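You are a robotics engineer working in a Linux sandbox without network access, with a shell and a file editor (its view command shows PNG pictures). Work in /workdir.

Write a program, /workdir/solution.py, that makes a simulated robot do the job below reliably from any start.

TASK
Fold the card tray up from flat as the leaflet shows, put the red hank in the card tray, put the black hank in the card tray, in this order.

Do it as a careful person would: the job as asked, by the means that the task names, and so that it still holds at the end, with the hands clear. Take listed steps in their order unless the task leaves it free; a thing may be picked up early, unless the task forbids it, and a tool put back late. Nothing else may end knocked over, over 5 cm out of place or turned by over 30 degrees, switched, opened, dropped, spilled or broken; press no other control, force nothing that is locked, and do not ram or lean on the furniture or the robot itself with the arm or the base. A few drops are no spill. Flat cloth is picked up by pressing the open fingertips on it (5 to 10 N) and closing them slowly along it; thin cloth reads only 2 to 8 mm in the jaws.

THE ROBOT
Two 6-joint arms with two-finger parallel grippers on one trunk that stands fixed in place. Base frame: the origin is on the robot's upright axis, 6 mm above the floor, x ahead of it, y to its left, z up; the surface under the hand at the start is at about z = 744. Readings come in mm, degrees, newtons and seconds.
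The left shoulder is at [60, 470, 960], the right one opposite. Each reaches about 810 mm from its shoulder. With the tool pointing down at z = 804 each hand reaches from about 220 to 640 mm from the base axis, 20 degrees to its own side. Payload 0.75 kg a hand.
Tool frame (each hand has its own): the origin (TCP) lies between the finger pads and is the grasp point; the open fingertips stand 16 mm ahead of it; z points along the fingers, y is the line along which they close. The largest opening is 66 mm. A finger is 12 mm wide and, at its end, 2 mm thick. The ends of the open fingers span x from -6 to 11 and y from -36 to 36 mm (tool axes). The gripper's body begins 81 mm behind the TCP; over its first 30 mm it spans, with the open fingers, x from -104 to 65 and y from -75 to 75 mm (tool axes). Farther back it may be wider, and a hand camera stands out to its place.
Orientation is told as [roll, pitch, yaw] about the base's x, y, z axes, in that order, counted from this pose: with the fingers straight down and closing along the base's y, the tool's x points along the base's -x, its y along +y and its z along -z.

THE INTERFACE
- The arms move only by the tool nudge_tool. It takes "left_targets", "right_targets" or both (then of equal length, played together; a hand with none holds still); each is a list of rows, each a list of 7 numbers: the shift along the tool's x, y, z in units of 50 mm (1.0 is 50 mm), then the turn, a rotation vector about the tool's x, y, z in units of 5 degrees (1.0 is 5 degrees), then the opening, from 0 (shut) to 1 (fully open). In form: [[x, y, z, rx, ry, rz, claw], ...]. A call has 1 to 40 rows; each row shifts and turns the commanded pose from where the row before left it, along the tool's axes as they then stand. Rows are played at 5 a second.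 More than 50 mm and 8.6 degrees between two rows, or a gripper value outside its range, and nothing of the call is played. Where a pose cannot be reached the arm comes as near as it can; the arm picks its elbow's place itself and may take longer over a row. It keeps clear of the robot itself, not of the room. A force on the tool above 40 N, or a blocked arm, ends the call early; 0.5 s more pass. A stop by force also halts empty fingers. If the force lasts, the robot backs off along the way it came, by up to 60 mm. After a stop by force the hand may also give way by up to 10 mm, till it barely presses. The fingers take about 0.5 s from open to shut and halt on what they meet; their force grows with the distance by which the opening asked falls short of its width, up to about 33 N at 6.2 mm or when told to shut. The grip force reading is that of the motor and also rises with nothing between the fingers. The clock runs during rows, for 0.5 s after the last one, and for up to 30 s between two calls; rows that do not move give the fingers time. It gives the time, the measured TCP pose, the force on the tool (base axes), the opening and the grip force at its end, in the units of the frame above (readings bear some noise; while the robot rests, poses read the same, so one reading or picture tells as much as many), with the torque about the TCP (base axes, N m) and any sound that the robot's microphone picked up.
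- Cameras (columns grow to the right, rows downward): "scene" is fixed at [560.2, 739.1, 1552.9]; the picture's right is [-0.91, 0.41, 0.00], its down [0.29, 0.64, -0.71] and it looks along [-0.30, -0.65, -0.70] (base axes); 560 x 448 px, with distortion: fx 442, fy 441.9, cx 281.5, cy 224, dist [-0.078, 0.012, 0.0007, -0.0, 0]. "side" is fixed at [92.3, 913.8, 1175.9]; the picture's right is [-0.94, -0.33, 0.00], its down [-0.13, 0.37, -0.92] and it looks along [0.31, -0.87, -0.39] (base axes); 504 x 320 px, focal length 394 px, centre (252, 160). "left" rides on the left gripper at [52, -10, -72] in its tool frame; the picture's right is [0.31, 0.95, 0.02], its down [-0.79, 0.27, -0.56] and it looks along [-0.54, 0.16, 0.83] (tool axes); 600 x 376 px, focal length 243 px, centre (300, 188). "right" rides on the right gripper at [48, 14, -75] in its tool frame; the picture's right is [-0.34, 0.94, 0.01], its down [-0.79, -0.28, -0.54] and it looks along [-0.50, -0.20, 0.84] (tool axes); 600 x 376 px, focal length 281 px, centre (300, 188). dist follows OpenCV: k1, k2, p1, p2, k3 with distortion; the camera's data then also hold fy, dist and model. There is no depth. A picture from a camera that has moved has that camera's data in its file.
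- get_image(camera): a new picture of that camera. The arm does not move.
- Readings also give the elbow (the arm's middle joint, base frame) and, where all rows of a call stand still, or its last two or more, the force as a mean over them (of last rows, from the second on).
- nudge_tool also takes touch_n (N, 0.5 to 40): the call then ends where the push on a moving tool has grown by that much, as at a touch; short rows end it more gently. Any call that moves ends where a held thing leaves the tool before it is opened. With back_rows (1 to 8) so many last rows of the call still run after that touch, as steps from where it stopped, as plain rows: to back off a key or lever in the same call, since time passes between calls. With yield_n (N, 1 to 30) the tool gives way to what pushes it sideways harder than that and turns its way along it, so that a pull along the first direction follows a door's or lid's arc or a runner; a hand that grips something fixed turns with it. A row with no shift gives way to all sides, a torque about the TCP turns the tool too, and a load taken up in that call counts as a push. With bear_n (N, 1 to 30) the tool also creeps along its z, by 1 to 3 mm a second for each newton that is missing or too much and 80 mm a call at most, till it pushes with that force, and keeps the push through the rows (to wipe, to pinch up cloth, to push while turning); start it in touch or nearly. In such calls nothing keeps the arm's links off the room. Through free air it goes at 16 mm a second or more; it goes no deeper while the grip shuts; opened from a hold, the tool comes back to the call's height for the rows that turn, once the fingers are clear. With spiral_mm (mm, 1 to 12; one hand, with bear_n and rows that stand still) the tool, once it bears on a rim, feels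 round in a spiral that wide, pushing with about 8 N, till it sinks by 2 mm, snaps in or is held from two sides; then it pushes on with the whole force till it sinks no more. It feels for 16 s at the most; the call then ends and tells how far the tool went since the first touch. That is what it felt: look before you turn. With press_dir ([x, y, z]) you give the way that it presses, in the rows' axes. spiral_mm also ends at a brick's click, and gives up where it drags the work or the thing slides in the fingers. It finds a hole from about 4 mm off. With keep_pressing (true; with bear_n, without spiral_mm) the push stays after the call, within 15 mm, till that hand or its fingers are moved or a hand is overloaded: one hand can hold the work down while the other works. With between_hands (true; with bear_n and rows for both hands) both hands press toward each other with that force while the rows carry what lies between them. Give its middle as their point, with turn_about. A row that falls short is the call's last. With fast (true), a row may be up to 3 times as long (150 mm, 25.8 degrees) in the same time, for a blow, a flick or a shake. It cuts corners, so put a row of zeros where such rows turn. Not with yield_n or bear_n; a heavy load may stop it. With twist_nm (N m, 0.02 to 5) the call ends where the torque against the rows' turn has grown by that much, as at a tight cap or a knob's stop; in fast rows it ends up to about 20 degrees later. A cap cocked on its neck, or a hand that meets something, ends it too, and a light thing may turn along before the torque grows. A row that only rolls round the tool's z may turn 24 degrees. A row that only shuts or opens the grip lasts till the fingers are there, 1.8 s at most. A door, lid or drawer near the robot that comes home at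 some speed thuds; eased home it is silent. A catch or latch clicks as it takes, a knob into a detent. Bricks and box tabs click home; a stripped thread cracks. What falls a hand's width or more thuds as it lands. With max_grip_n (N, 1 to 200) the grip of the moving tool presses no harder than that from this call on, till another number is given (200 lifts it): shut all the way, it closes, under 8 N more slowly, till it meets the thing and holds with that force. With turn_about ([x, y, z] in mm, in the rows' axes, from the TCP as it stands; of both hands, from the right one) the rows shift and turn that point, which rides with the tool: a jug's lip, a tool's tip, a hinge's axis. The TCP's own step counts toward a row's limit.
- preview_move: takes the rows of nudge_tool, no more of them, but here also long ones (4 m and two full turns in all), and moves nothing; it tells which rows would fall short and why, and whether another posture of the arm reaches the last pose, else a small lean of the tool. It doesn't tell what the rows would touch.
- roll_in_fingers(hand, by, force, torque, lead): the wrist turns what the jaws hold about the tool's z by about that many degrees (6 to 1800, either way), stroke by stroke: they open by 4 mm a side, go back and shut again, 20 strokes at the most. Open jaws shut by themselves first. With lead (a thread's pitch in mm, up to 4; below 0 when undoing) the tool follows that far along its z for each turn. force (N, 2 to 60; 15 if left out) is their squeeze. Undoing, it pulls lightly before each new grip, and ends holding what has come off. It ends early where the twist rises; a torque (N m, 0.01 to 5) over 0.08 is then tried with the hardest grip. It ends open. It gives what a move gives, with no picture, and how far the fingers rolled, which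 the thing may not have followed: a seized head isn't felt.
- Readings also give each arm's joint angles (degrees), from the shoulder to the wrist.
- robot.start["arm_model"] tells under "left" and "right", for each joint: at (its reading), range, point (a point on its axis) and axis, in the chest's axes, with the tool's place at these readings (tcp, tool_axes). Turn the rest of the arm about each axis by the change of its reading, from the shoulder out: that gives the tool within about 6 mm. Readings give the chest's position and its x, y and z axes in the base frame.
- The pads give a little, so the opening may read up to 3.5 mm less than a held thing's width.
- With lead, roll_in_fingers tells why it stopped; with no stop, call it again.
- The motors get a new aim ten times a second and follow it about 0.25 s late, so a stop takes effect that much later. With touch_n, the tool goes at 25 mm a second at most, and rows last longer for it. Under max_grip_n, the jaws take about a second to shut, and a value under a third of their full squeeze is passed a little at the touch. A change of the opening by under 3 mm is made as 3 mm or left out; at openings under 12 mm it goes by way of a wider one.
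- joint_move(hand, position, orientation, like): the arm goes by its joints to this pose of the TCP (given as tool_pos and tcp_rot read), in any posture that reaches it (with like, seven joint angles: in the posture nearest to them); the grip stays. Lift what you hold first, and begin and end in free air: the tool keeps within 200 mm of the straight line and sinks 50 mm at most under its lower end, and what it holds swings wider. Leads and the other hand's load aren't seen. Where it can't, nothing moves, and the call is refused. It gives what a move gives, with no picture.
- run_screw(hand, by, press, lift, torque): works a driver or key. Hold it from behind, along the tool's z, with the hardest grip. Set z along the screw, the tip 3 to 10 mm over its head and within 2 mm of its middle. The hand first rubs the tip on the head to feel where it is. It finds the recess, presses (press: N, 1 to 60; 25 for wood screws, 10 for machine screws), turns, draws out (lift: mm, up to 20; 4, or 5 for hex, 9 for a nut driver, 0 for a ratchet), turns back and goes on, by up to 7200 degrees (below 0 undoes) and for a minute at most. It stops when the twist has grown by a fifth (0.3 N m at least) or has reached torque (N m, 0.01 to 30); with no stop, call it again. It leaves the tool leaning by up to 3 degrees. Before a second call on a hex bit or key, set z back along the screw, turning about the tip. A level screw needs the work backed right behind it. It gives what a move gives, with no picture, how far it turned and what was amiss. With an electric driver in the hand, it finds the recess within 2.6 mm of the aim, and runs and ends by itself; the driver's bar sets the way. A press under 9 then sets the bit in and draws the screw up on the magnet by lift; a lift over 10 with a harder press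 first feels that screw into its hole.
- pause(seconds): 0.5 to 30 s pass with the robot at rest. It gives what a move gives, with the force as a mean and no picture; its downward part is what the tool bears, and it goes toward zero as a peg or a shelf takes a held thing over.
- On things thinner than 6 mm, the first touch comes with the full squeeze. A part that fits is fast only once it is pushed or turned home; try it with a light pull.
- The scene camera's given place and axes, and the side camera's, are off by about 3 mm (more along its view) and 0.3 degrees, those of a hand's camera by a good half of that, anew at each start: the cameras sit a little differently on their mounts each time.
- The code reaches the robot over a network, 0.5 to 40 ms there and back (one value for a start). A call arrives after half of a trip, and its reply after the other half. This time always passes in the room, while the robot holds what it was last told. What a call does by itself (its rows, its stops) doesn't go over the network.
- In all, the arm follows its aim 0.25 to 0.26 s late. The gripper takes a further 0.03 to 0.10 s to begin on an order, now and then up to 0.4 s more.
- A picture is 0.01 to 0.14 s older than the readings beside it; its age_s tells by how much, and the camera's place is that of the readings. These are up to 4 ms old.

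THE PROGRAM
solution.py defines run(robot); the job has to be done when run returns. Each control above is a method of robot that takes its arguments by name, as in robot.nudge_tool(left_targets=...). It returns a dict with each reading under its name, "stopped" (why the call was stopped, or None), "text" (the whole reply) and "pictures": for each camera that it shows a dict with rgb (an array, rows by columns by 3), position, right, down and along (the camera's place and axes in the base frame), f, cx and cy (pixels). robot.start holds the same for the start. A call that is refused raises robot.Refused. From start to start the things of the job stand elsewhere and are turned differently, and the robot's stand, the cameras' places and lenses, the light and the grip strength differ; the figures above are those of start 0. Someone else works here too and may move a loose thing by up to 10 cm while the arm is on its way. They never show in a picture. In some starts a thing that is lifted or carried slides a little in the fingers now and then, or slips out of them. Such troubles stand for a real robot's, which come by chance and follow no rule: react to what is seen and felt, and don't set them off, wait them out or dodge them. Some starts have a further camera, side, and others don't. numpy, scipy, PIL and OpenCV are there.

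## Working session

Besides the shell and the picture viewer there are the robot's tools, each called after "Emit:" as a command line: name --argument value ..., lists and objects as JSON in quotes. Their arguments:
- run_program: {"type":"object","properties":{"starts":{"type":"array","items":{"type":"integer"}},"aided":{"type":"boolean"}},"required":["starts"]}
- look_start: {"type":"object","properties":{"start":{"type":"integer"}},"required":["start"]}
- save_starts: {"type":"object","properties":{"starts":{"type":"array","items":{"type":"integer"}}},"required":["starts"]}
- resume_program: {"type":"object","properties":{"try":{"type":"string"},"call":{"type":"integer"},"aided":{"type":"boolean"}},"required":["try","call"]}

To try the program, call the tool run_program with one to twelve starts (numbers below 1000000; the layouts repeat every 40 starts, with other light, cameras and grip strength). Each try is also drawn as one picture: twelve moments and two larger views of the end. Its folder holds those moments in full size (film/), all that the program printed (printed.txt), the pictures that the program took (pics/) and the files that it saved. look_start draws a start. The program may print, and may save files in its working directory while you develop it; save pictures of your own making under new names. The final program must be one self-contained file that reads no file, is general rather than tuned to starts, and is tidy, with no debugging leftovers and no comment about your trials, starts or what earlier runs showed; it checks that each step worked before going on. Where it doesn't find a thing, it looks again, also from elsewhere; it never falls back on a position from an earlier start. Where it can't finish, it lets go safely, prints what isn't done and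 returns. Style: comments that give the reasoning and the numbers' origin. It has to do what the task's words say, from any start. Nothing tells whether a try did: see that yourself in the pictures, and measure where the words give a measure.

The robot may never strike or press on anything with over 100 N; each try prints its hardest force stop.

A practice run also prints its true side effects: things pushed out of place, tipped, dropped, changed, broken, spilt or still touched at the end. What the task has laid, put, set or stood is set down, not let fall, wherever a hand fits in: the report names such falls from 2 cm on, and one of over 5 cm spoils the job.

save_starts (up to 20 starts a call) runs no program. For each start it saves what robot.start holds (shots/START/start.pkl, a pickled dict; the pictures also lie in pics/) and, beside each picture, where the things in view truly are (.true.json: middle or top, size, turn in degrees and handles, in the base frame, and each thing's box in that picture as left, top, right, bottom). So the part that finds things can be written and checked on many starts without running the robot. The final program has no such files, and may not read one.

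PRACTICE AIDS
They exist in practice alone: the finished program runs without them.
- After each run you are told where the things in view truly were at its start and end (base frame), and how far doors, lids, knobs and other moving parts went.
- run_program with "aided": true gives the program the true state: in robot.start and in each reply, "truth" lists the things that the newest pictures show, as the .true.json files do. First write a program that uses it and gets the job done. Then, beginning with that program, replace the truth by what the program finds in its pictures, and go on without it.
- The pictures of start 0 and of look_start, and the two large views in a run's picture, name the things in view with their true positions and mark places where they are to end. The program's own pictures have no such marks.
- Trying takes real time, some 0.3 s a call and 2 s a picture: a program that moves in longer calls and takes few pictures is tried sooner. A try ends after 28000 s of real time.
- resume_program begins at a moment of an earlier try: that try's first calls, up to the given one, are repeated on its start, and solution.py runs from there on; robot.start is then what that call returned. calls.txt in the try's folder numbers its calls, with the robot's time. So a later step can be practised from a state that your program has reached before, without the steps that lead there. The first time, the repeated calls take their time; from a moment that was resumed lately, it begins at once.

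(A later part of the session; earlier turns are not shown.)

View /workdir/runs/070_start126/film.png

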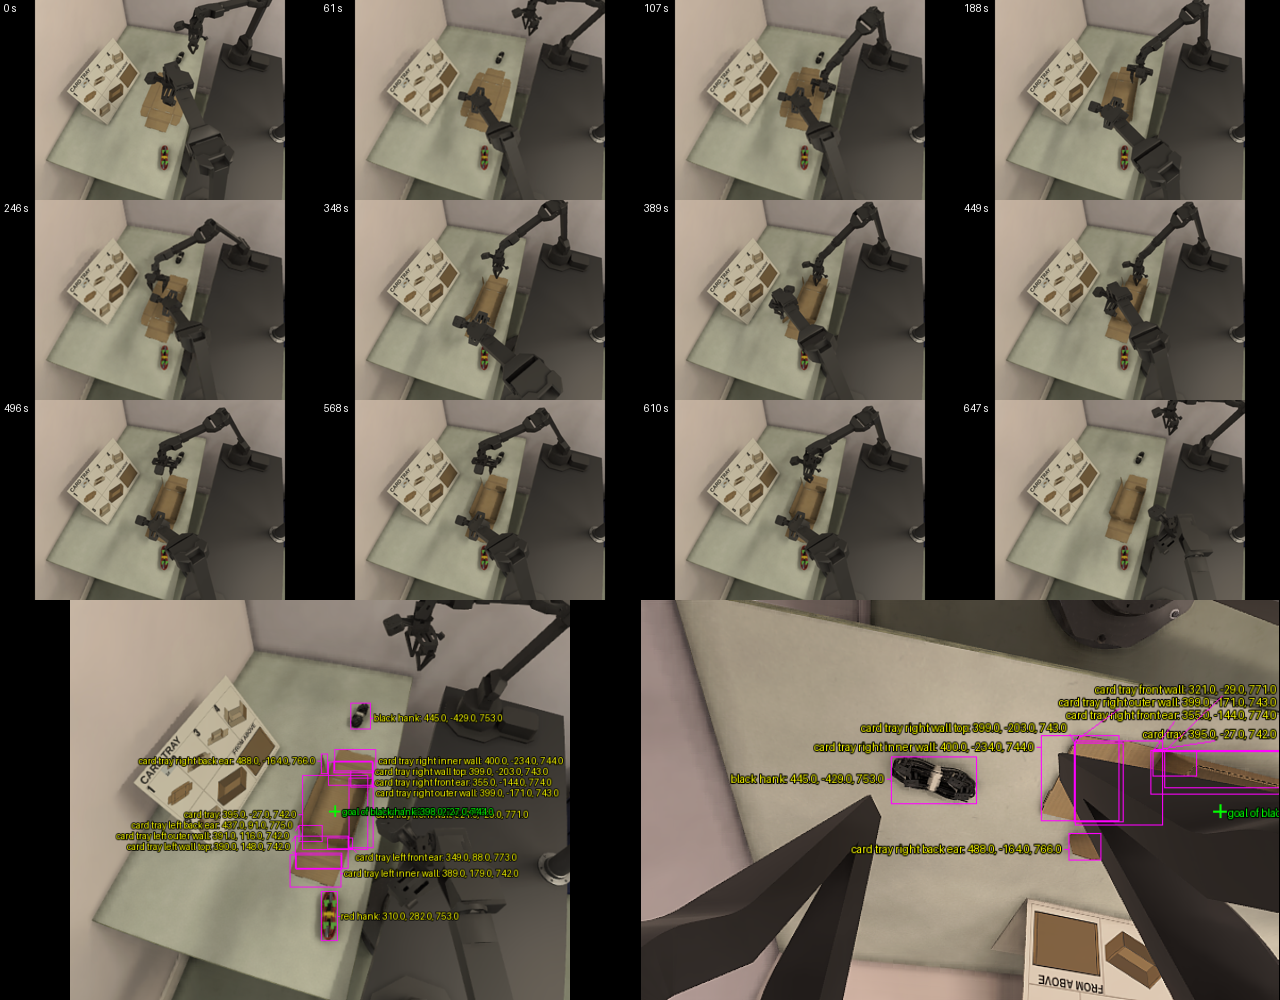

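```bash
cd /workdir && for d in runs/070_*; do echo $d; grep -A3 -E "sweep\[.* 142\]" $d/out.txt | cut -c1-190; done
```

```text
runs/070_start123
 94 r sweep[-1 15 142] e[2 0 2] [-11 14 37] f[-5 -1 6] g50.4 B141 lb-11 rb-11
 95 r shift [-8 14 33] f[2 4 14] g49.3 B148 lb-29 rb-29
 97 r sweep[-1 15 80 8] e[4 -20 -19] [-65 -5 30] f[6 3 -1] g49.0 B88 lb-17 rb-17
look 102 [0.96] [510 -20 6] F82 lf-6 rf-16  TRUE B88 lb-17 rf1 rb-17 |514,-22 y6
--
 197 l sweep[1 70 142] e[-2 -4 4] [11 67 39] f[2 -0 8] g49.3 F141 lf-12 rf-12
 198 l shift [8 66 34] f[4 -5 14] g49.3 F147 lf-28 rf-28
 200 l sweep[1 70 80 8] e[-13 3 -13] [55 74 36] f[-3 3 1] g49.0 F89 lf-20 rf-20
look 205 [0.92] [456 10 10] F81 B86 lf1 lb-16 rf-17 rb-10  TRUE F89 B82 lf-20 lb-17 rf-20 rb-17 |459,8 y10
runs/070_start126
 113 r sweep[-1 15 142] e[2 3 4] [-7 17 36] f[-1 2 10] g49.9 F138 lf-7 rf-7
 114 r shift [-6 16 33] f[-0 4 12] g49.6 F142 lf-15 rf-15
 116 r sweep[-1 15 80 8] e[3 -16 -13] [-56 -2 30] f[3 3 -2] g49.6 F84 lf-5 rf-5
look 121 [0.98] [444 -86 10] F85 lf-5 rf-5  TRUE F84 lf-5 lb1 rf-5 |446,-88 y9
--
 229 r sweep[1 -45 142] e[-2 5 3] [7 -41 35] f[6 4 8] g49.8 B142 lb-15 rb-15
 230 r shift [5 -41 31] f[6 5 14] g49.5 B147 lb-28 rb-28
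 232 r sweep[1 -45 80 8] e[-11 -4 -12] [48 -50 31] f[-4 -2 1] g49.0 B92
look 237 [0.86] [392 -27 1] F82 B89 lf-5 lb-7 rf-5 rb-7  TRUE F82 B91 lf-5 lb-28 rf-5 rb-28 |394,-28 y1
runs/070_start143
 109 r sweep[1 -45 142] e[-1 4 3] [16 -42 32] f[3 -2 11] g49.6 B141 lb-12 rb-12
 110 r shift [15 -42 30] f[4 0 16] g49.2 B144 lb-21 rb-21
 112 r sweep[1 -45 80 8] e[-17 3 -11] [47 -42 28] f[-3 -3 1] g49.2 B99 lb-13 rb-13
look 117 [0.96] [384 -26 3] B86 lb-12 rb-10  TRUE B87 lb-13 rb-13 |385,-21 y4
--
 202 r sweep[-1 -45 142] e[3 1 4] [-14 -45 33] f[-3 3 11] g50.0 F140 lf-11 rf-11
 203 r shift [-15 -46 31] f[1 4 13] g50.0 F142 lf-16 rf-16
 205 r sweep[-1 -45 80 8] e[3 -12 -10] [-60 -58 28] f[3 3 -2] g50.0 F85 lf-6 rf-6 |393,-25 y7
look 210 [0.96] [392 -29 7] F83 B87 lf-6 lb-13 rf-7 rb-14  TRUE F85 B87 lf-6 lb-13 rf-6 rb-13 |393,-25 y7
runs/070_start195
 115 r sweep[-1 15 142] e[2 1 2] [-14 15 35] f[-9 -1 7] g49.6 F141 lf-11 rf-11
 116 r shift [-12 15 32] f[-1 1 14] g49.2 F146 lf-24 rf-24
 118 r sweep[-1 15 80 8] e[-2 -13 -10] [-70 1 35] f[3 2 -2] g48.8 F86 lf-12 rf-12
look 123 [0.99] [407 -121 14] F85 lf-8 rf-12  TRUE F86 lf-12 rf-12 |408,-120 y14
--
 216 r sweep[1 15 142] e[-1 4 4] [15 18 37] f[1 -1 9] g51.1 B139 lb-9 rb-9
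 217 r shift [13 18 33] f[3 2 14] g51.1 B144 lb-20 rb-20
 219 r sweep[1 15 80 8] e[-13 -1 -12] [54 13 33] f[-3 -2 1] g51.1 B87 lb-12 rb-12
look 224 [0.97] [364 -64 1] F81 B86 lf-13 lb-6 rf-14 rb-12  TRUE F84 B87 lf-12 lb-12 rf-12 rb-12 |365,-63 y1
runs/070_start203
 94 r sweep[-1 15 142] e[5 -1 2] [-8 13 37] f[-7 -5 8] g50.7 B142 lb-10 rb-10
 95 r shift [-6 12 35] f[-1 -0 16] g50.1 B146 lb-19 rb-19
 97 r sweep[-1 15 80 8] e[1 -11 -16] [-67 3 33] f[5 4 -2] g49.8 B87 lb-12 rb-12
look 102 [0.99] [505 -19 5] F84 lf-6 rf-11  TRUE B87 lb-12 rf1 rb-12 |510,-22 y5
--
 200 l sweep[1 70 142] e[-3 -5 3] [10 66 38] f[5 -4 8] g51.5 F140 lf-11 rf-11
 201 l shift [7 66 34] f[3 -4 14] g51.2 F146 lf-25 rf-25
 203 l sweep[1 70 80 8] e[-8 5 -16] [60 76 32] f[-5 4 0] g51.0 F87 lf-13 rf-13 rb-11
look 208 [0.93] [451 8 9] F84 B87 lf-10 lb-12 rf-12 rb-6  TRUE F87 B85 lf-13 lb-11 rf-13 rb-11 |455,5 y9
runs/070_start43
 95 r sweep[-1 15 142] e[3 0 3] [-9 15 38] f[-3 1 9] g51.2 B141 rb-12
 96 r shift [-7 14 35] f[3 6 14] g50.7 B146 rb-26
 98 r sweep[-1 15 80 8] e[4 -21 -19] [-64 -7 30] f[5 4 -1] g50.7 B87 rb-13
look 103 [0.99] [507 -20 6] F78 lf-4 rf-11  TRUE B87 lb-13 rf1 rb-13 |513,-23 y6
--
 239 l sweep[1 70 142] e[-0 -4 5] [12 66 40] f[4 -0 6] g50.2 lf-7 rf-7
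 240 l shift [8 67 34] f[5 -3 13] g50.2 F146 lf-23 rf-23
 242 l sweep[1 70 80 8] e[-13 -0 -14] [54 71 34] f[-4 3 -0] g49.7 F90 lf-13 rf-13
look 247 [0.97] [452 4 12] F76 B86 lf-14 lb-12 rf-13 rb-6  TRUE F87 B77 lf-13 lb-13 rf-13 rb-13 |458,2 y12
runs/070_start77
 111 l sweep[-1 15 142] e[2 -2 5] [-16 14 35] f[-11 5 7] g50.5 F138 lf-6 rf-6
 112 l shift [-13 15 31] f[0 -6 14] g50.0 F145 lf-23 rf-23
 114 l sweep[-1 15 80 8] e[4 24 -23] [-62 40 17] f[5 -5 -2] g49.8 F87 lf-13 rf-13
look 119 [0.99] [503 -16 -9] F86 lf-13 rf-10  TRUE F87 lf-13 rf-13 |497,-17 y-9
--
 212 r sweep[1 -70 142] e[-4 6 5] [15 -65 35] f[1 -1 12] g49.7 B142 lb-14 rb-14
 213 r shift [14 -65 32] f[2 2 16] g49.6 B146 lb-24 rb-24
 215 r sweep[1 -70 80 8] e[-12 -3 -16] [54 -74 24] f[-5 -4 0] g49.8 B88 lb-14 rb-14
look 220 [0.96] [463 -6 -10] F85 B87 lf-14 lb-12 rf-14 rb-12  TRUE F86 B87 lf-13 lb-14 rf-13 rb-14 |457,-7 y-10
runs/070_start83
 113 r sweep[-1 15 142] e[1 1 3] [-11 15 38] f[-13 -6 8] g50.2 B141 lb-7 rb-7
 114 r shift [-9 14 35] f[-3 -1 16] g49.8 B146 lb-18 rb-18
 116 r sweep[-1 15 80 8] e[3 -19 -21] [-66 -5 28] f[4 4 -2] g49.0 B87 lb-11 rb-11
look 121 [0.99] [515 -19 8] F86 lf-11 rf-11  TRUE B87 lb-11 rf1 rb-11 |520,-23 y8
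--
 222 l sweep[1 70 142] e[-2 -4 4] [11 67 40] f[4 -2 5] g49.8 F140 lf-10 rf-10
 223 l shift [8 67 35] f[5 -5 14] g49.4 F146 lf-25 rf-25
 225 l sweep[1 70 80 8] e[-11 5 -15] [58 76 34] f[-3 2 1] g48.6 F88 lf-15 rf-15
look 230 [0.95] [457 22 9] F85 B87 lf-11 lb-15 rf-12 rb-10  TRUE F88 B86 lf-15 lb-11 rf-15 rb-11 |462,19 y8
```

```bash
cd /workdir && awk '/== close_end/{n++} n>=1 && n<=4' runs/070_start123/out.txt | cut -c1-170 | head -150
```

```text
== close_end[-1] call 393 t=626 real=821
room tuck_needs (-1,) [8]
look 398 [0.97] [440 -9 1] F85 B80 lf87 lb83 rf85 rb86 Lo45 Ro48  TRUE F82 B85 lf81 lb83 rf81 rb82 Lo46 Lt1 Li1 Ro44 Rt1 Ri1 |445,-12 y1
 399 l holdi[-36 31 20] e[-0 1 0] [-36 32 6] f[0 0 1] g0.0 
 400 l bear [-38 33 1] f[-0 2 20] g0.0 
 401 l bear [-38 33 1] f[-1 2 22] g0.0 
look 406 [0.96] [441 -9 1] F85 B81 lf87 lb83 rf85 rb86 Lo45 Ro48  TRUE F82 B85 lf81 lb83 rf81 rb82 Lo46 Lt1 Li1 Ro44 Rt1 Ri1 |445,-12 y1
 407 r right[-1 18] e[0 0 0] [-80 -45 51] f[0 0 2] g29.5 
 408 r right[-1 0] e[-3 1 -0] [-65 -44 50] f[-4 -4 0] g29.9 B87 lb84 rb84 Lo45
 409 r right[-1 0] e[-0 0 -2] [-63 -45 49] f[3 4 -1] g29.9 B90 lb87 rb87
 411 r right[-1 14] e[4 -2 1] [-73 -47 52] f[3 4 -2] g29.5 B89 lb86 rb86
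look 416 [0.93] [441 -10 1] F86 B79 lf87 lb83 rf85 rb86 Lo45 Ro47  TRUE F82 B88 lf81 lb86 rf81 rb86 Lo45 Lt1 Li1 Ro44 Rt1 Ri1 |445,-12 y1
 417 r right[1 23] e[-0 1 -0] [86 -44 50] f[1 0 2] g29.5 
 418 r right[1 0] e[1 -0 -3] [64 -45 47] f[12 7 -2] g30.2 F92 lf89 rf89
 419 r right[1 0] e[1 -1 -2] [64 -46 49] f[10 7 -4] g30.2 
 421 r right[1 14] e[-5 3 6] [71 -42 57] f[-6 -4 -0] g29.5 F89 lf86 rf86
look 426 [0.95] [440 -10 1] F85 B87 lf87 lb83 rf85 rb86 Lo45 Ro47  TRUE F89 B88 lf86 lb86 rf86 rb86 Lo45 Lt1 Li1 Ro44 Rt1 Ri1 |445,-12 y1
 427 r tucki[47 -51 37 0 38] e[-0 -0 -0] [10 -240 58] f[1 0 2] g60.5 
 428 r tucki[86 1 37 0] e[1 -3 -0] [11 -133 92] f[-3 -3 0] g60.1 F88 B87 lf89 lb89 rf85 rb84 Lo84 Lt3 Li3
 429 r tucki[90 20 42 0] e[3 -2 0] [13 -113 96] f[-4 -4 1] g60.1 lf90 lb90 Lo90 Lt9 Li7
 430 r tucki[90 45 42 0] e[3 -2 2] [13 -96 88] f[-3 -5 2] g60.1 Lt24 Li13
 431 r tucki[89 65 41 0] e[3 1 3] [13 -85 77] f[-0 -3 3] g60.5 Lt43
 432 r tucki[85 80 38 1] e[-4 5 1] [6 -79 64] f[3 2 5] g51.5 Lt59 Li12
 433 r tucki[85 95 34 1] e[-5 3 -1] [5 -81 57] f[-3 -2 3] g43.9 Lt75
 434 r tucki[85 110 28 1] e[-4 3 0] [6 -85 55] f[-5 -2 3] g35.3 Lo89 Lt88 Li11
 435 r tucki[86 122 20 1] e[-3 2 0] [7 -89 54] f[0 2 4] g26.3 Lo88 Lt98 Li10
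   >> 436 ['stopped in row 2 (right hand): the held thing left the tool; the commanded pose is now the measured one']
 437 r tucki[87 135 14 1] e[-1 3 -0] [9 -90 53] f[2 1 3] g20.5 Lo90 Lt95 Li23
   >> 438 ['stopped in row 2 (right hand): the held thing left the tool; the commanded pose is now the measured one']
   >> 439 ['stopped in row 3 (right hand): the held thing left the tool; the commanded pose is now the measured one']
 440 r tucki[88 150 17 1] e[0 0 5] [10 -92 56] f[-4 -3 3] g17.6 Lo88 Lt96 Li31 |446,-12 y1
 442 r tucki[89 150 51 1] e[3 0 2] [13 -83 26] f[-4 -5 5] g34.6 Lo89 Lt98 Li48
   >> 443 ['stopped in row 3 (right hand): the held thing left the tool; the commanded pose is now the measured one']
   >> 444 ['stopped in row 11 (right hand): the held thing left the tool; the commanded pose is now the measured one']
 445 r squee[20 24] e[2 0 6] [12 -88 26] f[-4 -4 2] g22.7 Lo90 Li61
 446 r squee[22 19] e[2 2 4] [12 -89 26] f[2 0 3] g21.2 Lo89 Li64
 447 r squee[24 14] e[2 3 2] [12 -90 26] f[6 5 2] g18.7 Lt88 Li77
 448 r squee[25 10] e[1 3 1] [12 -92 26] f[10 9 -1] g15.1 Lt78 Li92 |445,-12 y1
 449 r squee[25 0] e[1 2 2] [12 -93 27] f[2 2 6] g13.7 Lt74 Li97
 450 r squee[25 0] e[1 1 2] [12 -93 27] f[3 2 4] g12.2 Lo90 Lt72 Li102
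 451 r squee[25 0] e[0 1 2] [10 -94 27] f[5 6 4] g13.0 |445,-13 y0
 452 r squee[21 0] e[1 1 6] [11 -94 27] f[2 2 12] g13.0 
 453 r squee[17 0] e[-0 1 2] [10 -94 19] f[3 5 16] g13.7 Lt71 Li103
 454 r squee[13 0] e[-2 2 -1] [9 -93 12] f[1 4 13] g14.0 
 455 r squee[9 0] e[-2 2 1] [8 -93 10] f[2 5 14] g14.0 Li104
 456 r shift [8 -93 9] f[-5 -4 1] g14.0 
 457 r shift [8 -94 8] f[-2 -3 0] g18.0 
 458 r squee[83 24 4] e[-2 -0 -3] [8 -92 79] f[1 1 -2] g24.1 
look 463 [0.96] [440 -10 0] F86 B87 lf87 lb83 rf85 rb86 Lo45 Ro88 Rt70 Ri50  TRUE F88 B87 lf90 lb90 rf85 rb84 Lo90 Lt71 Li104 Ro44 Rt1 Ri1 |445,-13 y0
 464 l shift [-38 34 2] f[-3 3 1] g0.0 Li103
look 470 [0.86] [440 -11 0] F88 B86 lf87 lb83 rf85 rb86 Lo45 Ro87 Rt89 Ri89  TRUE F88 B87 lf86 lb85 rf85 rb84 Lo51 Lt54 Li61 Ro44 Rt1 Ri1 |445,-13 y0
 471 r seati[5] e[0 0 -1] [11 -93 67] f[-0 0 2] g0.0 Lt55
 472 r bear [10 -94 64] f[1 2 13] g0.0 lb86 Lt57 Li62
 473 r bear [10 -94 64] f[-0 0 18] g0.0 lf88 lb89
 474 r bear [10 -93 64] f[-0 0 26] g0.0 lf92 lb94 Lo52 Lt55 Li64
 475 r shift [10 -94 67] f[-3 -4 0] g0.0 lf86 lb85 Lo51 Li62
== close_end[-1] call 476 t=758 real=1009
room tuck_needs (-1,) [11]
look 481 [0.77] [440 -11 0] F87 B86 lf87 lb83 rf85 rb86 Lo44 Ro84 Rt88 Ri89  TRUE F88 B87 lf86 lb85 rf85 rb84 Lo51 Lt55 Li62 Ro44 Rt1 Ri1 |445,-13 y0
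 482 l holdi[-36 31 20] e[1 0 -1] [-35 31 5] f[0 -1 2] g0.0 
 483 l bear [-37 32 1] f[-0 1 19] g0.0 
 484 l bear [-37 32 1] f[-1 2 21] g0.0 
look 489 [0.83] [440 -10 0] F86 B86 lf87 lb83 rf85 rb86 Lo45 Ro84 Rt88 Ri89  TRUE F88 B87 lf86 lb85 rf85 rb84 Lo51 Lt55 Li62 Ro44 Rt1 Ri1 |445,-13 y0
   >> 490 ['stopped in row 13 (right hand): the force on the tool passed its limit at 49 N (the readings are from after the stop); the commanded pose is now the m']
 490 r squee[20 46 4] e[1 -2 42] [11 -83 62] f[-2 -2 4] g46.8 lf89 lb90 Lo50 Lt66 Li52
While trying to close the right end: stopped in row 13 (right hand): the force on the tool passed its limit at 49 N (the readings are from after the stop); the commanded 
== let_go() call 490 t=775 real=1032
 493 r shift [13 -82 62] f[2 2 1] g64.4 lf85 lb85 Lo48 Lt62 Li55
look 500 [0.96] [440 -13 0] F86 B86 lf86 lb74 rf86 rb86 Lo45 Ro62 Rt65 Ri86  TRUE F88 B87 lf85 lb85 rf85 rb84 Lo48 Lt58 Li55 Ro44 Rt1 Ri1 |445,-13 y0
spot 502 red ('[426 359]', 10) ('[430 359 766]', 12.0, 0)
spot 502 black ('[464 -418]', 110) ('[469 -422 766]', 114.0, 0)
== close_end[-1] call 502 t=788 real=1052
room tuck_needs (-1,) [12]
look 507 [0.95] [440 -13 0] F87 B86 lf86 lb74 rf86 rb86 Lo43 Ro59 Rt64 Ri86  TRUE F88 B87 lf85 lb85 rf85 rb84 Lo48 Lt58 Li55 Ro44 Rt1 Ri1 |445,-13 y0
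 508 l holdi[-36 31 20] e[-0 -1 -2] [-36 30 4] f[0 2 1] g0.0 
 509 l bear [-36 30 1] f[-1 2 20] g0.0 
 510 l bear [-36 30 1] f[-2 2 22] g0.0 
look 515 [0.96] [440 -12 0] F88 B87 lf86 lb74 rf86 rb86 Lo44 Ro57 Rt63 Ri86  TRUE F88 B87 lf85 lb85 rf85 rb84 Lo48 Lt58 Li55 Ro44 Rt1 Ri1 |445,-13 y0
 516 r right[-1 14] e[1 -0 1] [-76 -45 52] f[0 0 1] g30.2 
 517 r right[-1 0] e[-2 1 -1] [-64 -44 50] f[-3 -3 1] g30.6 B88
 518 r right[-1 0] e[-2 0 0] [-64 -45 51] f[-2 -2 0] g30.6 
 520 r right[-1 14] e[3 -2 -1] [-73 -47 50] f[4 3 -2] g30.2 rb85
look 525 [0.96] [442 -13 1] F88 B86 lf86 lb74 rf86 rb86 Lo44 Ro54 Rt62 Ri86  TRUE F88 B88 lf85 lb85 rf85 rb85 Lo48 Lt58 Li55 Ro44 Rt1 Ri1 |445,-13 y0
 526 r right[1 16] e[-1 4 0] [78 -41 51] f[0 1 2] g30.2 
 527 r right[1 0] e[0 -1 -4] [63 -46 47] f[7 4 -1] g30.6 F90 lf88 rf88
 528 r right[1 0] e[-0 -3 0] [62 -48 51] f[-3 -4 -1] g30.6 F92 lf89 rf89
 530 r right[1 14] e[-3 3 1] [74 -42 52] f[-6 -4 -0] g30.2 F89 lf87 rf86
look 535 [0.94] [441 -12 0] F88 B88 lf86 lb74 rf86 rb86 Lo44 Ro51 Rt62 Ri86  TRUE F89 B88 lf87 lb85 rf86 rb85 Lo48 Lt58 Li55 Ro44 Rt1 Ri1 |445,-13 y0
 536 r tucki[54 104 42 1 38] e[1 -1 6] [11 -148 50] f[-4 -4 11] g40.0 lf86 Lo47 Lt68 Li52
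   >> 537 ['stopped in row 6 (right hand): the force on the tool passed its limit at 44 N (the readings are from after the stop); the commanded pose is now the me']
 537 r tucki[86 149 42 1] e[10 -50 20] [20 -133 52] f[-2 -3 10] g32.0 lf108 lb107 Lo48 Lt99 Li16 |448,-11 y2
While trying to close the right end: stopped in row 6 (right hand): the force on the tool passed its limit at 44 N (the readings are from after the stop); the commanded p
== let_go() call 537 t=838 real=1122
look 546 [0.89] [443 -7 1] F86 B88 lf86 lb74 rf86 rb86 Lo46 Ro46 Rt50 Ri49  TRUE F89 B88 lf86 lb85 rf86 rb84 Lo45 Lt59 Li40 Ro44 Rt1 Ri1 |448,-10 y2
spot 548 red ('[426 359]', 10) ('[430 359 766]', 12.0, 0)
spot 548 black ('[464 -418]', 110) ('[469 -422 766]', 114.0, 0)
== close_end[-1] call 548 t=849 real=1141
room tuck_needs (-1,) [4]
look 553 [0.93] [443 -6 2] F88 B87 lf86 lb74 rf86 rb85 Lo45 Ro46 Rt50 Ri48  TRUE F89 B88 lf86 lb85 rf86 rb84 Lo45 Lt59 Li40 Ro44 Rt1 Ri1 |448,-10 y2
 554 l holdi[-36 31 20] e[1 -1 -0] [-35 30 6] f[0 0 2] g0.0 
 555 l bear [-36 32 1] f[0 4 20] g0.0 
 556 l bear [-36 32 1] f[-2 2 23] g0.0 
look 561 [0.92] [443 -6 2] F88 B88 lf86 lb74 rf86 rb85 Lo45 Ro46 Rt50 Ri48  TRUE F89 B88 lf86 lb85 rf86 rb84 Lo45 Lt59 Li40 Ro44 Rt1 Ri1 |448,-10 y2
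 562 r right[-1 14] e[-2 -2 -2] [-78 -47 49] f[-2 -2 1] g30.2 
 563 r right[-1 0] e[-2 2 1] [-64 -44 52] f[-5 -4 2] g30.2 rb85
 564 r right[-1 0] e[0 1 -1] [-62 -43 50] f[1 3 -0] g30.2 B90 lb87 rb87
 566 r right[-1 14] e[3 -2 0] [-74 -47 51] f[3 2 -2] g30.2 B89 lb86 rb86 |448,-11 y2
look 571 [0.92] [444 -6 2] F89 B88 lf86 lb74 rf86 rb85 Lo45 Ro46 Rt50 Ri48  TRUE F89 B88 lf86 lb86 rf86 rb86 Lo45 Lt59 Li40 Ro44 Rt1 Ri1 |448,-11 y2
 572 r right[1 14] e[-2 5 -3] [74 -40 48] f[2 1 0] g30.2 
 573 r right[1 0] e[2 -2 -2] [65 -47 49] f[9 6 -2] g30.2 F90 lf87 rf87
 574 r right[1 0] e[2 -2 -1] [65 -48 50] f[9 6 -3] g30.2 lf88
 576 r right[1 14] e[-4 6 5] [73 -40 56] f[-6 -5 0] g30.2 F89 lf86 rf86
look 581 [0.88] [443 -7 2] F89 B88 lf86 lb74 rf86 rb85 Lo45 Ro46 Rt51 Ri48  TRUE F89 B88 lf86 lb86 rf86 rb86 Lo45 Lt59 Li40 Ro44 Rt1 Ri1 |448,-11 y2
 582 r tucki[46 46 42 1 38] e[2 1 2] [12 -160 61] f[-3 -1 1] g54.0 
 583 r tucki[86 99 42 1] e[-0 -3 -1] [10 -83 56] f[-4 -3 -0] g51.1 F88 B87 lf89 lb89 rf85 rb84 Lo81 Lt62 Li42
 584 r tucki[85 110 28 1] e[-0 0 -2] [10 -88 52] f[5 3 0] g35.3 Lo85 Lt68 Li46
 585 r tucki[86 122 20 1] e[0 -1 -1] [10 -92 52] f[5 2 -2] g25.6 Lt72 Li52
   >> 586 ['stopped in row 2 (right hand): the held thing left the tool; the commanded pose is now the measured one']
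 587 r tucki[87 135 14 1] e[0 -0 -2] [11 -94 51] f[2 2 -0] g20.2 Lo87 Lt78 Li61
 588 r tucki[88 150 17 1] e[-0 0 -3] [10 -93 48] f[-1 -2 2] g18.4 lf90 lb90 Lo88 Lt84 Li66
 590 r tucki[89 150 51 1] e[2 -1 1] [13 -84 24] f[-4 -5 3] g34.9 Lo89 Lt86 Li62
   >> 591 ['stopped in row 7 (right hand): the held thing left the tool; the commanded pose is now the measured one']
 592 r squee[20 24] e[-0 -1 -4] [10 -89 16] f[-6 -5 -2] g23.8 Lt91 Li73
 593 r squee[22 19] e[-1 0 -5] [9 -90 17] f[6 3 0] g20.2 Lt84 Li83
 594 r squee[24 14] e[-3 -1 -7] [7 -94 17] f[6 7 -2] g14.8 Lt72 Li101 |447,-12 y1
 595 r squee[25 10] e[-3 -1 -5] [7 -96 20] f[6 6 -9] g10.8 Lo90 Lt70 Li108
 596 r squee[25 0] e[-1 -0 1] [9 -96 26] f[4 3 -10] g8.3 Li110 |448,-12 y1 t2
 597 r squee[25 0] e[-0 0 3] [9 -95 29] f[0 0 -10] g8.3 Lt69 Li111 |449,-11 y1 t3
 598 r squee[25 0] e[4 2 6] [13 -93 31] f[3 2 -8] g9.0 Lt68 Li112 |451,-10 y3 t4
 599 r squee[21 0] e[2 -1 -1] [11 -96 20] f[5 4 -8] g8.6 Lt69 Li111 |450,-11 y2
 600 r squee[17 0] e[1 -1 2] [11 -96 19] f[4 2 0] g8.6 
   >> 601 ['heard: click, click']
 601 r squee[13 0] e[2 -1 4] [12 -96 17] f[-1 -3 11] g9.4 Lt80 Li101
 602 r shift [11 -97 17] f[-3 -4 -6] g9.0 
 603 r shift [12 -96 19] f[-3 -3 -0] g18.0 Li100
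 604 r squee[83 24 4] e[4 2 7] [14 -90 90] f[0 -0 -2] g23.8 
look 609 [0.96] [445 -8 2] F88 B87 lf86 lb74 rf86 rb85 Lo45 Ro88 Rt66 Ri50  TRUE F88 B87 lf90 lb90 rf85 rb84 Lo90 Lt80 Li100 Ro44 Rt1 Ri1 |450,-11 y2
 610 l shift [-33 37 3] f[-4 3 1] g0.0 
look 616 [0.96] [445 -8 2] F88 B86 lf86 lb74 rf86 rb85 Lo45 Ro89 Rt89 Ri89  TRUE F88 B87 lf90 lb90 rf85 rb84 Lo90 Lt80 Li100 Ro44 Rt1 Ri1 |450,-11 y2
 617 r seati[5] e[1 0 -1] [11 -93 67] f[0 0 2] g0.0 
 618 r bear [11 -93 65] f[3 3 13] g0.0 B88 Lt83 Li96
 619 r shift [11 -90 70] f[-5 -4 -0] g0.0 
```

```bash
cd /workdir && awk '/== close_end/{n++} n>=1 && n<=2' runs/070_start77/out.txt | cut -c1-170 | sed -n '22,90p'
```

```text
 432 r tucki[89 65 39 0] e[4 -2 3] [14 -90 67] f[-2 -6 2] g59.5 Rt41
 433 r tucki[85 80 38 1] e[-2 5 4] [8 -78 58] f[-0 -4 7] g51.1 Rt56 Ri12
 434 r tucki[85 95 34 1] e[-2 4 1] [8 -80 50] f[-0 -2 3] g43.7 lb82 Rt73
 435 r tucki[85 110 28 1] e[-2 2 1] [8 -85 46] f[-2 -2 4] g34.9 rf89 rb89 Ro88 Rt90 Ri11 |443,-2 y-3
   >> 436 ['stopped in row 2 (right hand): the held thing left the tool; the commanded pose is now the measured one']
 437 r tucki[86 122 20 1] e[-2 3 1] [8 -87 46] f[-7 -4 8] g26.0 F86 lb83 rf92 rb92 Lo42 Ro90 Rt97 Ri9 |443,-3 y-3
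   >> 438 ['stopped in row 2 (right hand): the held thing left the tool; the commanded pose is now the measured one']
 439 r tucki[87 135 14 1] e[-2 3 0] [8 -90 45] f[-5 -3 3] g19.8 F87 B87 rf91 rb90 Rt99 Ri17
   >> 440 ['stopped in row 3 (right hand): the held thing left the tool; the commanded pose is now the measured one']
 441 r tucki[88 150 17 1] e[-1 1 2] [9 -92 43] f[-3 -2 0] g17.9 rf89 rb89 Ro88 Rt93 Ri47
 443 r tucki[89 150 42 1] e[2 -0 5] [12 -86 27] f[-3 -5 4] g28.8 F86 B86 rf90 rb90 Rt98 Ri48
 444 r squee[20 24] e[-0 0 -2] [10 -88 18] f[3 3 4] g23.7 Ro89 Ri61
 445 r squee[22 19] e[-0 2 -5] [10 -88 17] f[3 5 -1] g21.6 Rt95 Ri66
 446 r squee[24 14] e[-5 -1 -5] [5 -94 19] f[6 10 -7] g14.9 Rt74 Ri97 |441,-5 y-5
   >> 447 ['stopped in row 8 (right hand): the held thing left the tool; the commanded pose is now the measured one']
   >> 448 ['heard: click, click']
 448 r squee[25 10] e[-0 -2 -7] [10 -97 18] f[3 2 2] g10.1 F87 B87 lf84 lb84 Ro90 Rt81 Ri98
 449 r squee[25 0] e[-1 -2 -7] [9 -98 18] f[-2 -2 0] g8.5 Rt82
 450 r squee[25 0] e[-2 -2 -5] [8 -98 20] f[-2 -2 -2] g8.5 |440,-5 y-5 t1
 451 r squee[25 0] e[-1 -1 1] [9 -97 26] f[-1 -2 -2] g8.6 Ri99 |441,-5 y-5 t2
   >> 452 ['stopped in row 2 (left hand): the force on the tool passed its limit at 40 N (the readings are from after the stop); the commanded pose is now the mea']
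 452 r shift [10 -96 28] f[-0 -1 -0] g11.6 Ri97 |441,-3 y-5
While trying to close the right end: stopped in row 2 (left hand): the force on the tool passed its limit at 40 N (the readings are from after the stop); the commanded po
== let_go() call 452 t=682 real=909
look 461 [0.99] [447 -3 -5] F87 B87 lf86 lb82 rf86 rb86 Lo43 Ro89 Rt70 Ri50  TRUE F87 B87 lf84 lb84 rf90 rb90 Lo42 Lt1 Li1 Ro90 Rt82 Ri97 |440,-5 y-5
spot 463 red ('[402 350]', 175) ('[397 352 764]', 179.0, 0)
spot 463 black ('[488 -305]', 158) ('[477 -306 764]', 158.0, 0)
== close_end[-1] call 463 t=694 real=922
room tuck_needs (-1,) [16]
look 468 [0.97] [446 -3 -5] F87 B87 lf86 lb82 rf86 rb86 Lo43 Ro89 Rt71 Ri50  TRUE F87 B87 lf84 lb84 rf90 rb90 Lo42 Lt1 Li1 Ro90 Rt82 Ri97 |440,-5 y-5
 469 l holdi[-35 39 20] e[-1 1 -1] [-36 40 5] f[1 -1 1] g0.0 
 470 l bear [-36 40 3] f[0 1 20] g0.0 |441,-5 y-5
 471 l bear [-36 40 3] f[0 -1 20] g0.0 
look 476 [0.97] [447 -3 -5] F87 B87 lf86 lb82 rf86 rb86 Lo43 Ro89 Rt70 Ri50  TRUE F87 B87 lf84 lb84 rf90 rb90 Lo42 Lt1 Li1 Ro90 Rt82 Ri97 |441,-5 y-5
 477 r squee[20 46 4] e[1 -0 -0] [11 -81 20] f[1 1 1] g46.8 F88
 478 r squee[20 24] e[0 -0 -3] [10 -89 17] f[5 6 -2] g23.8 B88
 479 r squee[22 19] e[-0 -1 -2] [10 -92 20] f[2 2 -2] g17.8 
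 480 r squee[24 14] e[0 1 1] [10 -93 25] f[5 5 -2] g14.8 
 481 r squee[25 10] e[-1 1 1] [9 -95 26] f[3 4 -1] g10.1 
 482 r squee[25 0] e[-1 1 1] [9 -95 26] f[3 3 -0] g8.4 Rt83 Ri98
 483 r squee[25 0] e[-1 1 1] [9 -95 26] f[-1 -0 5] g8.4 
 484 r squee[25 0] e[-1 1 1] [9 -95 26] f[-3 -2 6] g9.0 
 485 r shift [12 -97 25] f[-1 -0 1] g18.0 Ri96
 486 r squee[74 24 4] e[0 -0 -3] [10 -92 71] f[0 -0 -2] g24.0 
look 491 [0.98] [447 -2 -5] F87 B88 lf86 lb82 rf85 rb85 Lo44 Ro89 Rt71 Ri50  TRUE F88 B88 lf84 lb84 rf90 rb90 Lo42 Lt1 Li1 Ro90 Rt83 Ri96 |441,-5 y-5
 492 l shift [-34 42 4] f[-4 4 0] g0.0 
look 498 [0.98] [447 -3 -5] F88 B87 lf87 lb82 rf85 rb85 Lo44 Ro89 Rt89 Ri89  TRUE F88 B88 lf84 lb84 rf90 rb90 Lo42 Lt1 Li1 Ro90 Rt83 Ri96 |441,-5 y-5
 499 r seati[5] e[1 0 -1] [11 -94 58] f[1 1 1] g0.0 
 500 r bear [10 -93 57] f[0 0 13] g0.0 Rt84
 501 r shift [11 -93 61] f[-4 -3 2] g0.0 
```

```bash
cd /workdir && grep -n -B14 -A8 "fell short" runs/070_start43/out.txt | cut -c1-260; grep -n -B14 -A6 "not between" runs/070_start143/out.txt | cut -c1-200
```

```text
56-look 110 [0.94] [506 -21 6] F78 lf-2 rf-12  TRUE B87 lb-13 rf1 rb-13 |513,-23 y6
57- 111 r pinch[-1 0] e[2 -0 0] [-81 -35 39] f[-4 -3 0] g1.8 B78 |515,-23 y6
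58- 112 r pinch[-1 0] e[1 -3 -0] [-82 -38 38] f[3 3 -2] g1.8 |461,2 y8
59- 113 r pinch[-1 40 -20] e[-3 1 -1] [-96 -35 81] f[3 2 -2] g39.8 |460,2 y8
60-look 118 [0.96] [455 4 8] F77 lf-1 rf-14  TRUE B78 lb-13 rf1 rb-13 |460,2 y8
61-room wall_needs (1, 1, 70) [-15]
62-look 123 [0.94] [455 4 8] F76 rf-14  TRUE B78 lb-13 rf1 rb-13 |460,2 y8
63- 124 r holdi[-25 38 25] e[2 -1 -0] [-23 36 6] f[1 0 0] g0.0 
64- 125 r bear [-24 36 2] f[-2 -2 19] g0.0 
65- 126 r bear [-24 36 3] f[-9 -2 22] g0.0 
66-look 131 [0.83] [454 4 8] F76 lf1 rf-13  TRUE B78 lb-13 rf1 rb-13 |460,2 y8
67-== prise[1 1 70 14] call 131 t=195 real=242
68-   >> 132 ['left hand out of reach, : row 7 (row 7: joint 2 at its end (1 is at the shoulder); short by 12.0 mm and 0.0 degrees)']
69- 132 l prisi[1 70 14 8] e[3 -5 34] [123 68 51] f[-8 6 4] g65.8 
70:While trying to raise 1 long wall(s): an arm fell short
71-== let_go() call 132 t=198 real=244
72- 133 l shift [107 70 10] f[6 -4 1] g65.5 
73- 136 r shift [-24 33 3] f[-4 -2 4] g0.0 |461,2 y8
74-look 143 [0.99] [454 3 8] F77 lf-14 rf-13  TRUE B78 lb-13 rf1 rb-13 |460,1 y8
75-spot 145 red ('[426 358]', 11) ('[430 359 766]', 12.0, 0)
76-spot 145 black ('[461 -419]', 110) ('[469 -422 766]', 114.0, 0)
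77-== raise_wall[1] call 145 t=215 real=267
78-== draw[-1 -1 454 3 12] call 145 t=215 real=269
324-look 512 [0.98] [395 -27 8] F89 B89 lf83 lb84 rf89 rb89 Lo87 Lt50 Li50 Ro89 Rt89 Ri89  TRUE F89 B89 lf90 lb90 rf90 rb90 Lo90 Lt80 Li99 Ro90 Rt83 Ri96 |397,-22 y9
325- 513 r shift [-32 -62 3] f[-3 -2 1] g0.0 
326-look 519 [0.99] [396 -28 9] F89 B89 lf85 lb85 rf89 rb89 Lo88 Lt89 Li89 Ro89 Rt89 Ri89  TRUE F89 B89 lf90 lb90 rf90 rb90 Lo90 Lt80 Li99 Ro90 Rt83 Ri96 |397,-22 y9
327- 520 l seati[5] e[0 1 -1] [10 113 57] f[0 0 1] g0.0 
328- 521 l bear [10 113 55] f[1 -2 12] g0.0 Lt84 Li96
329- 522 l shift [9 112 59] f[-3 3 0] g0.0 
330-== pack('red',) call 523 t=803 real=1180
331-spot 528 red ('[393 291]', 30) ('[388 296 769]', 32.0, 0)
332-look 532 [0.98] [396 -27 9] F89 B89 lf89 lb89 rf89 rb89 Lo89 Lt89 Li89 Ro89 Rt89 Ri89  TRUE F89 B89 lf90 lb90 rf90 rb90 Lo90 Lt84 Li96 Ro90 Rt83 Ri96 |397,-22 y9
333-room hank_needs (1, 1) [27]
334-== pick(1, 'red') call 533 t=811 real=1188
335-spot 535 red ('[386 288]', 31) ('[388 296 769]', 32.0, 0)
336- 539 l shift [37 314 5] f[-0 1 1] g0.0 
337- 540 l shift [36 313 5] f[-0 1 1] g65.9 
338:While trying to put the red hank in: the red hank is not between the fingers
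339-== let_go() call 540 t=825 real=1197
340-look 549 [0.99] [396 -28 9] F89 B89 lf89 lb89 rf89 rb89 Lo89 Lt89 Li89 Ro89 Rt89 Ri89  TRUE F89 B89 lf90 lb90 rf90 rb90 Lo90 Lt84 Li96 Ro90 Rt83 Ri96 |397,-22 y9
341-spot 551 red ('[459 329]', 31) ('[458 336 769]', 33.0, 0)
342-spot 551 black ('[504 -387]', 10) ('[506 -379 769]', 11.0, 0)
343-== pack('red',) call 551 t=841 real=1208
344-spot 556 red ('[463 330]', 31) ('[458 336 769]', 33.0, 0)
```

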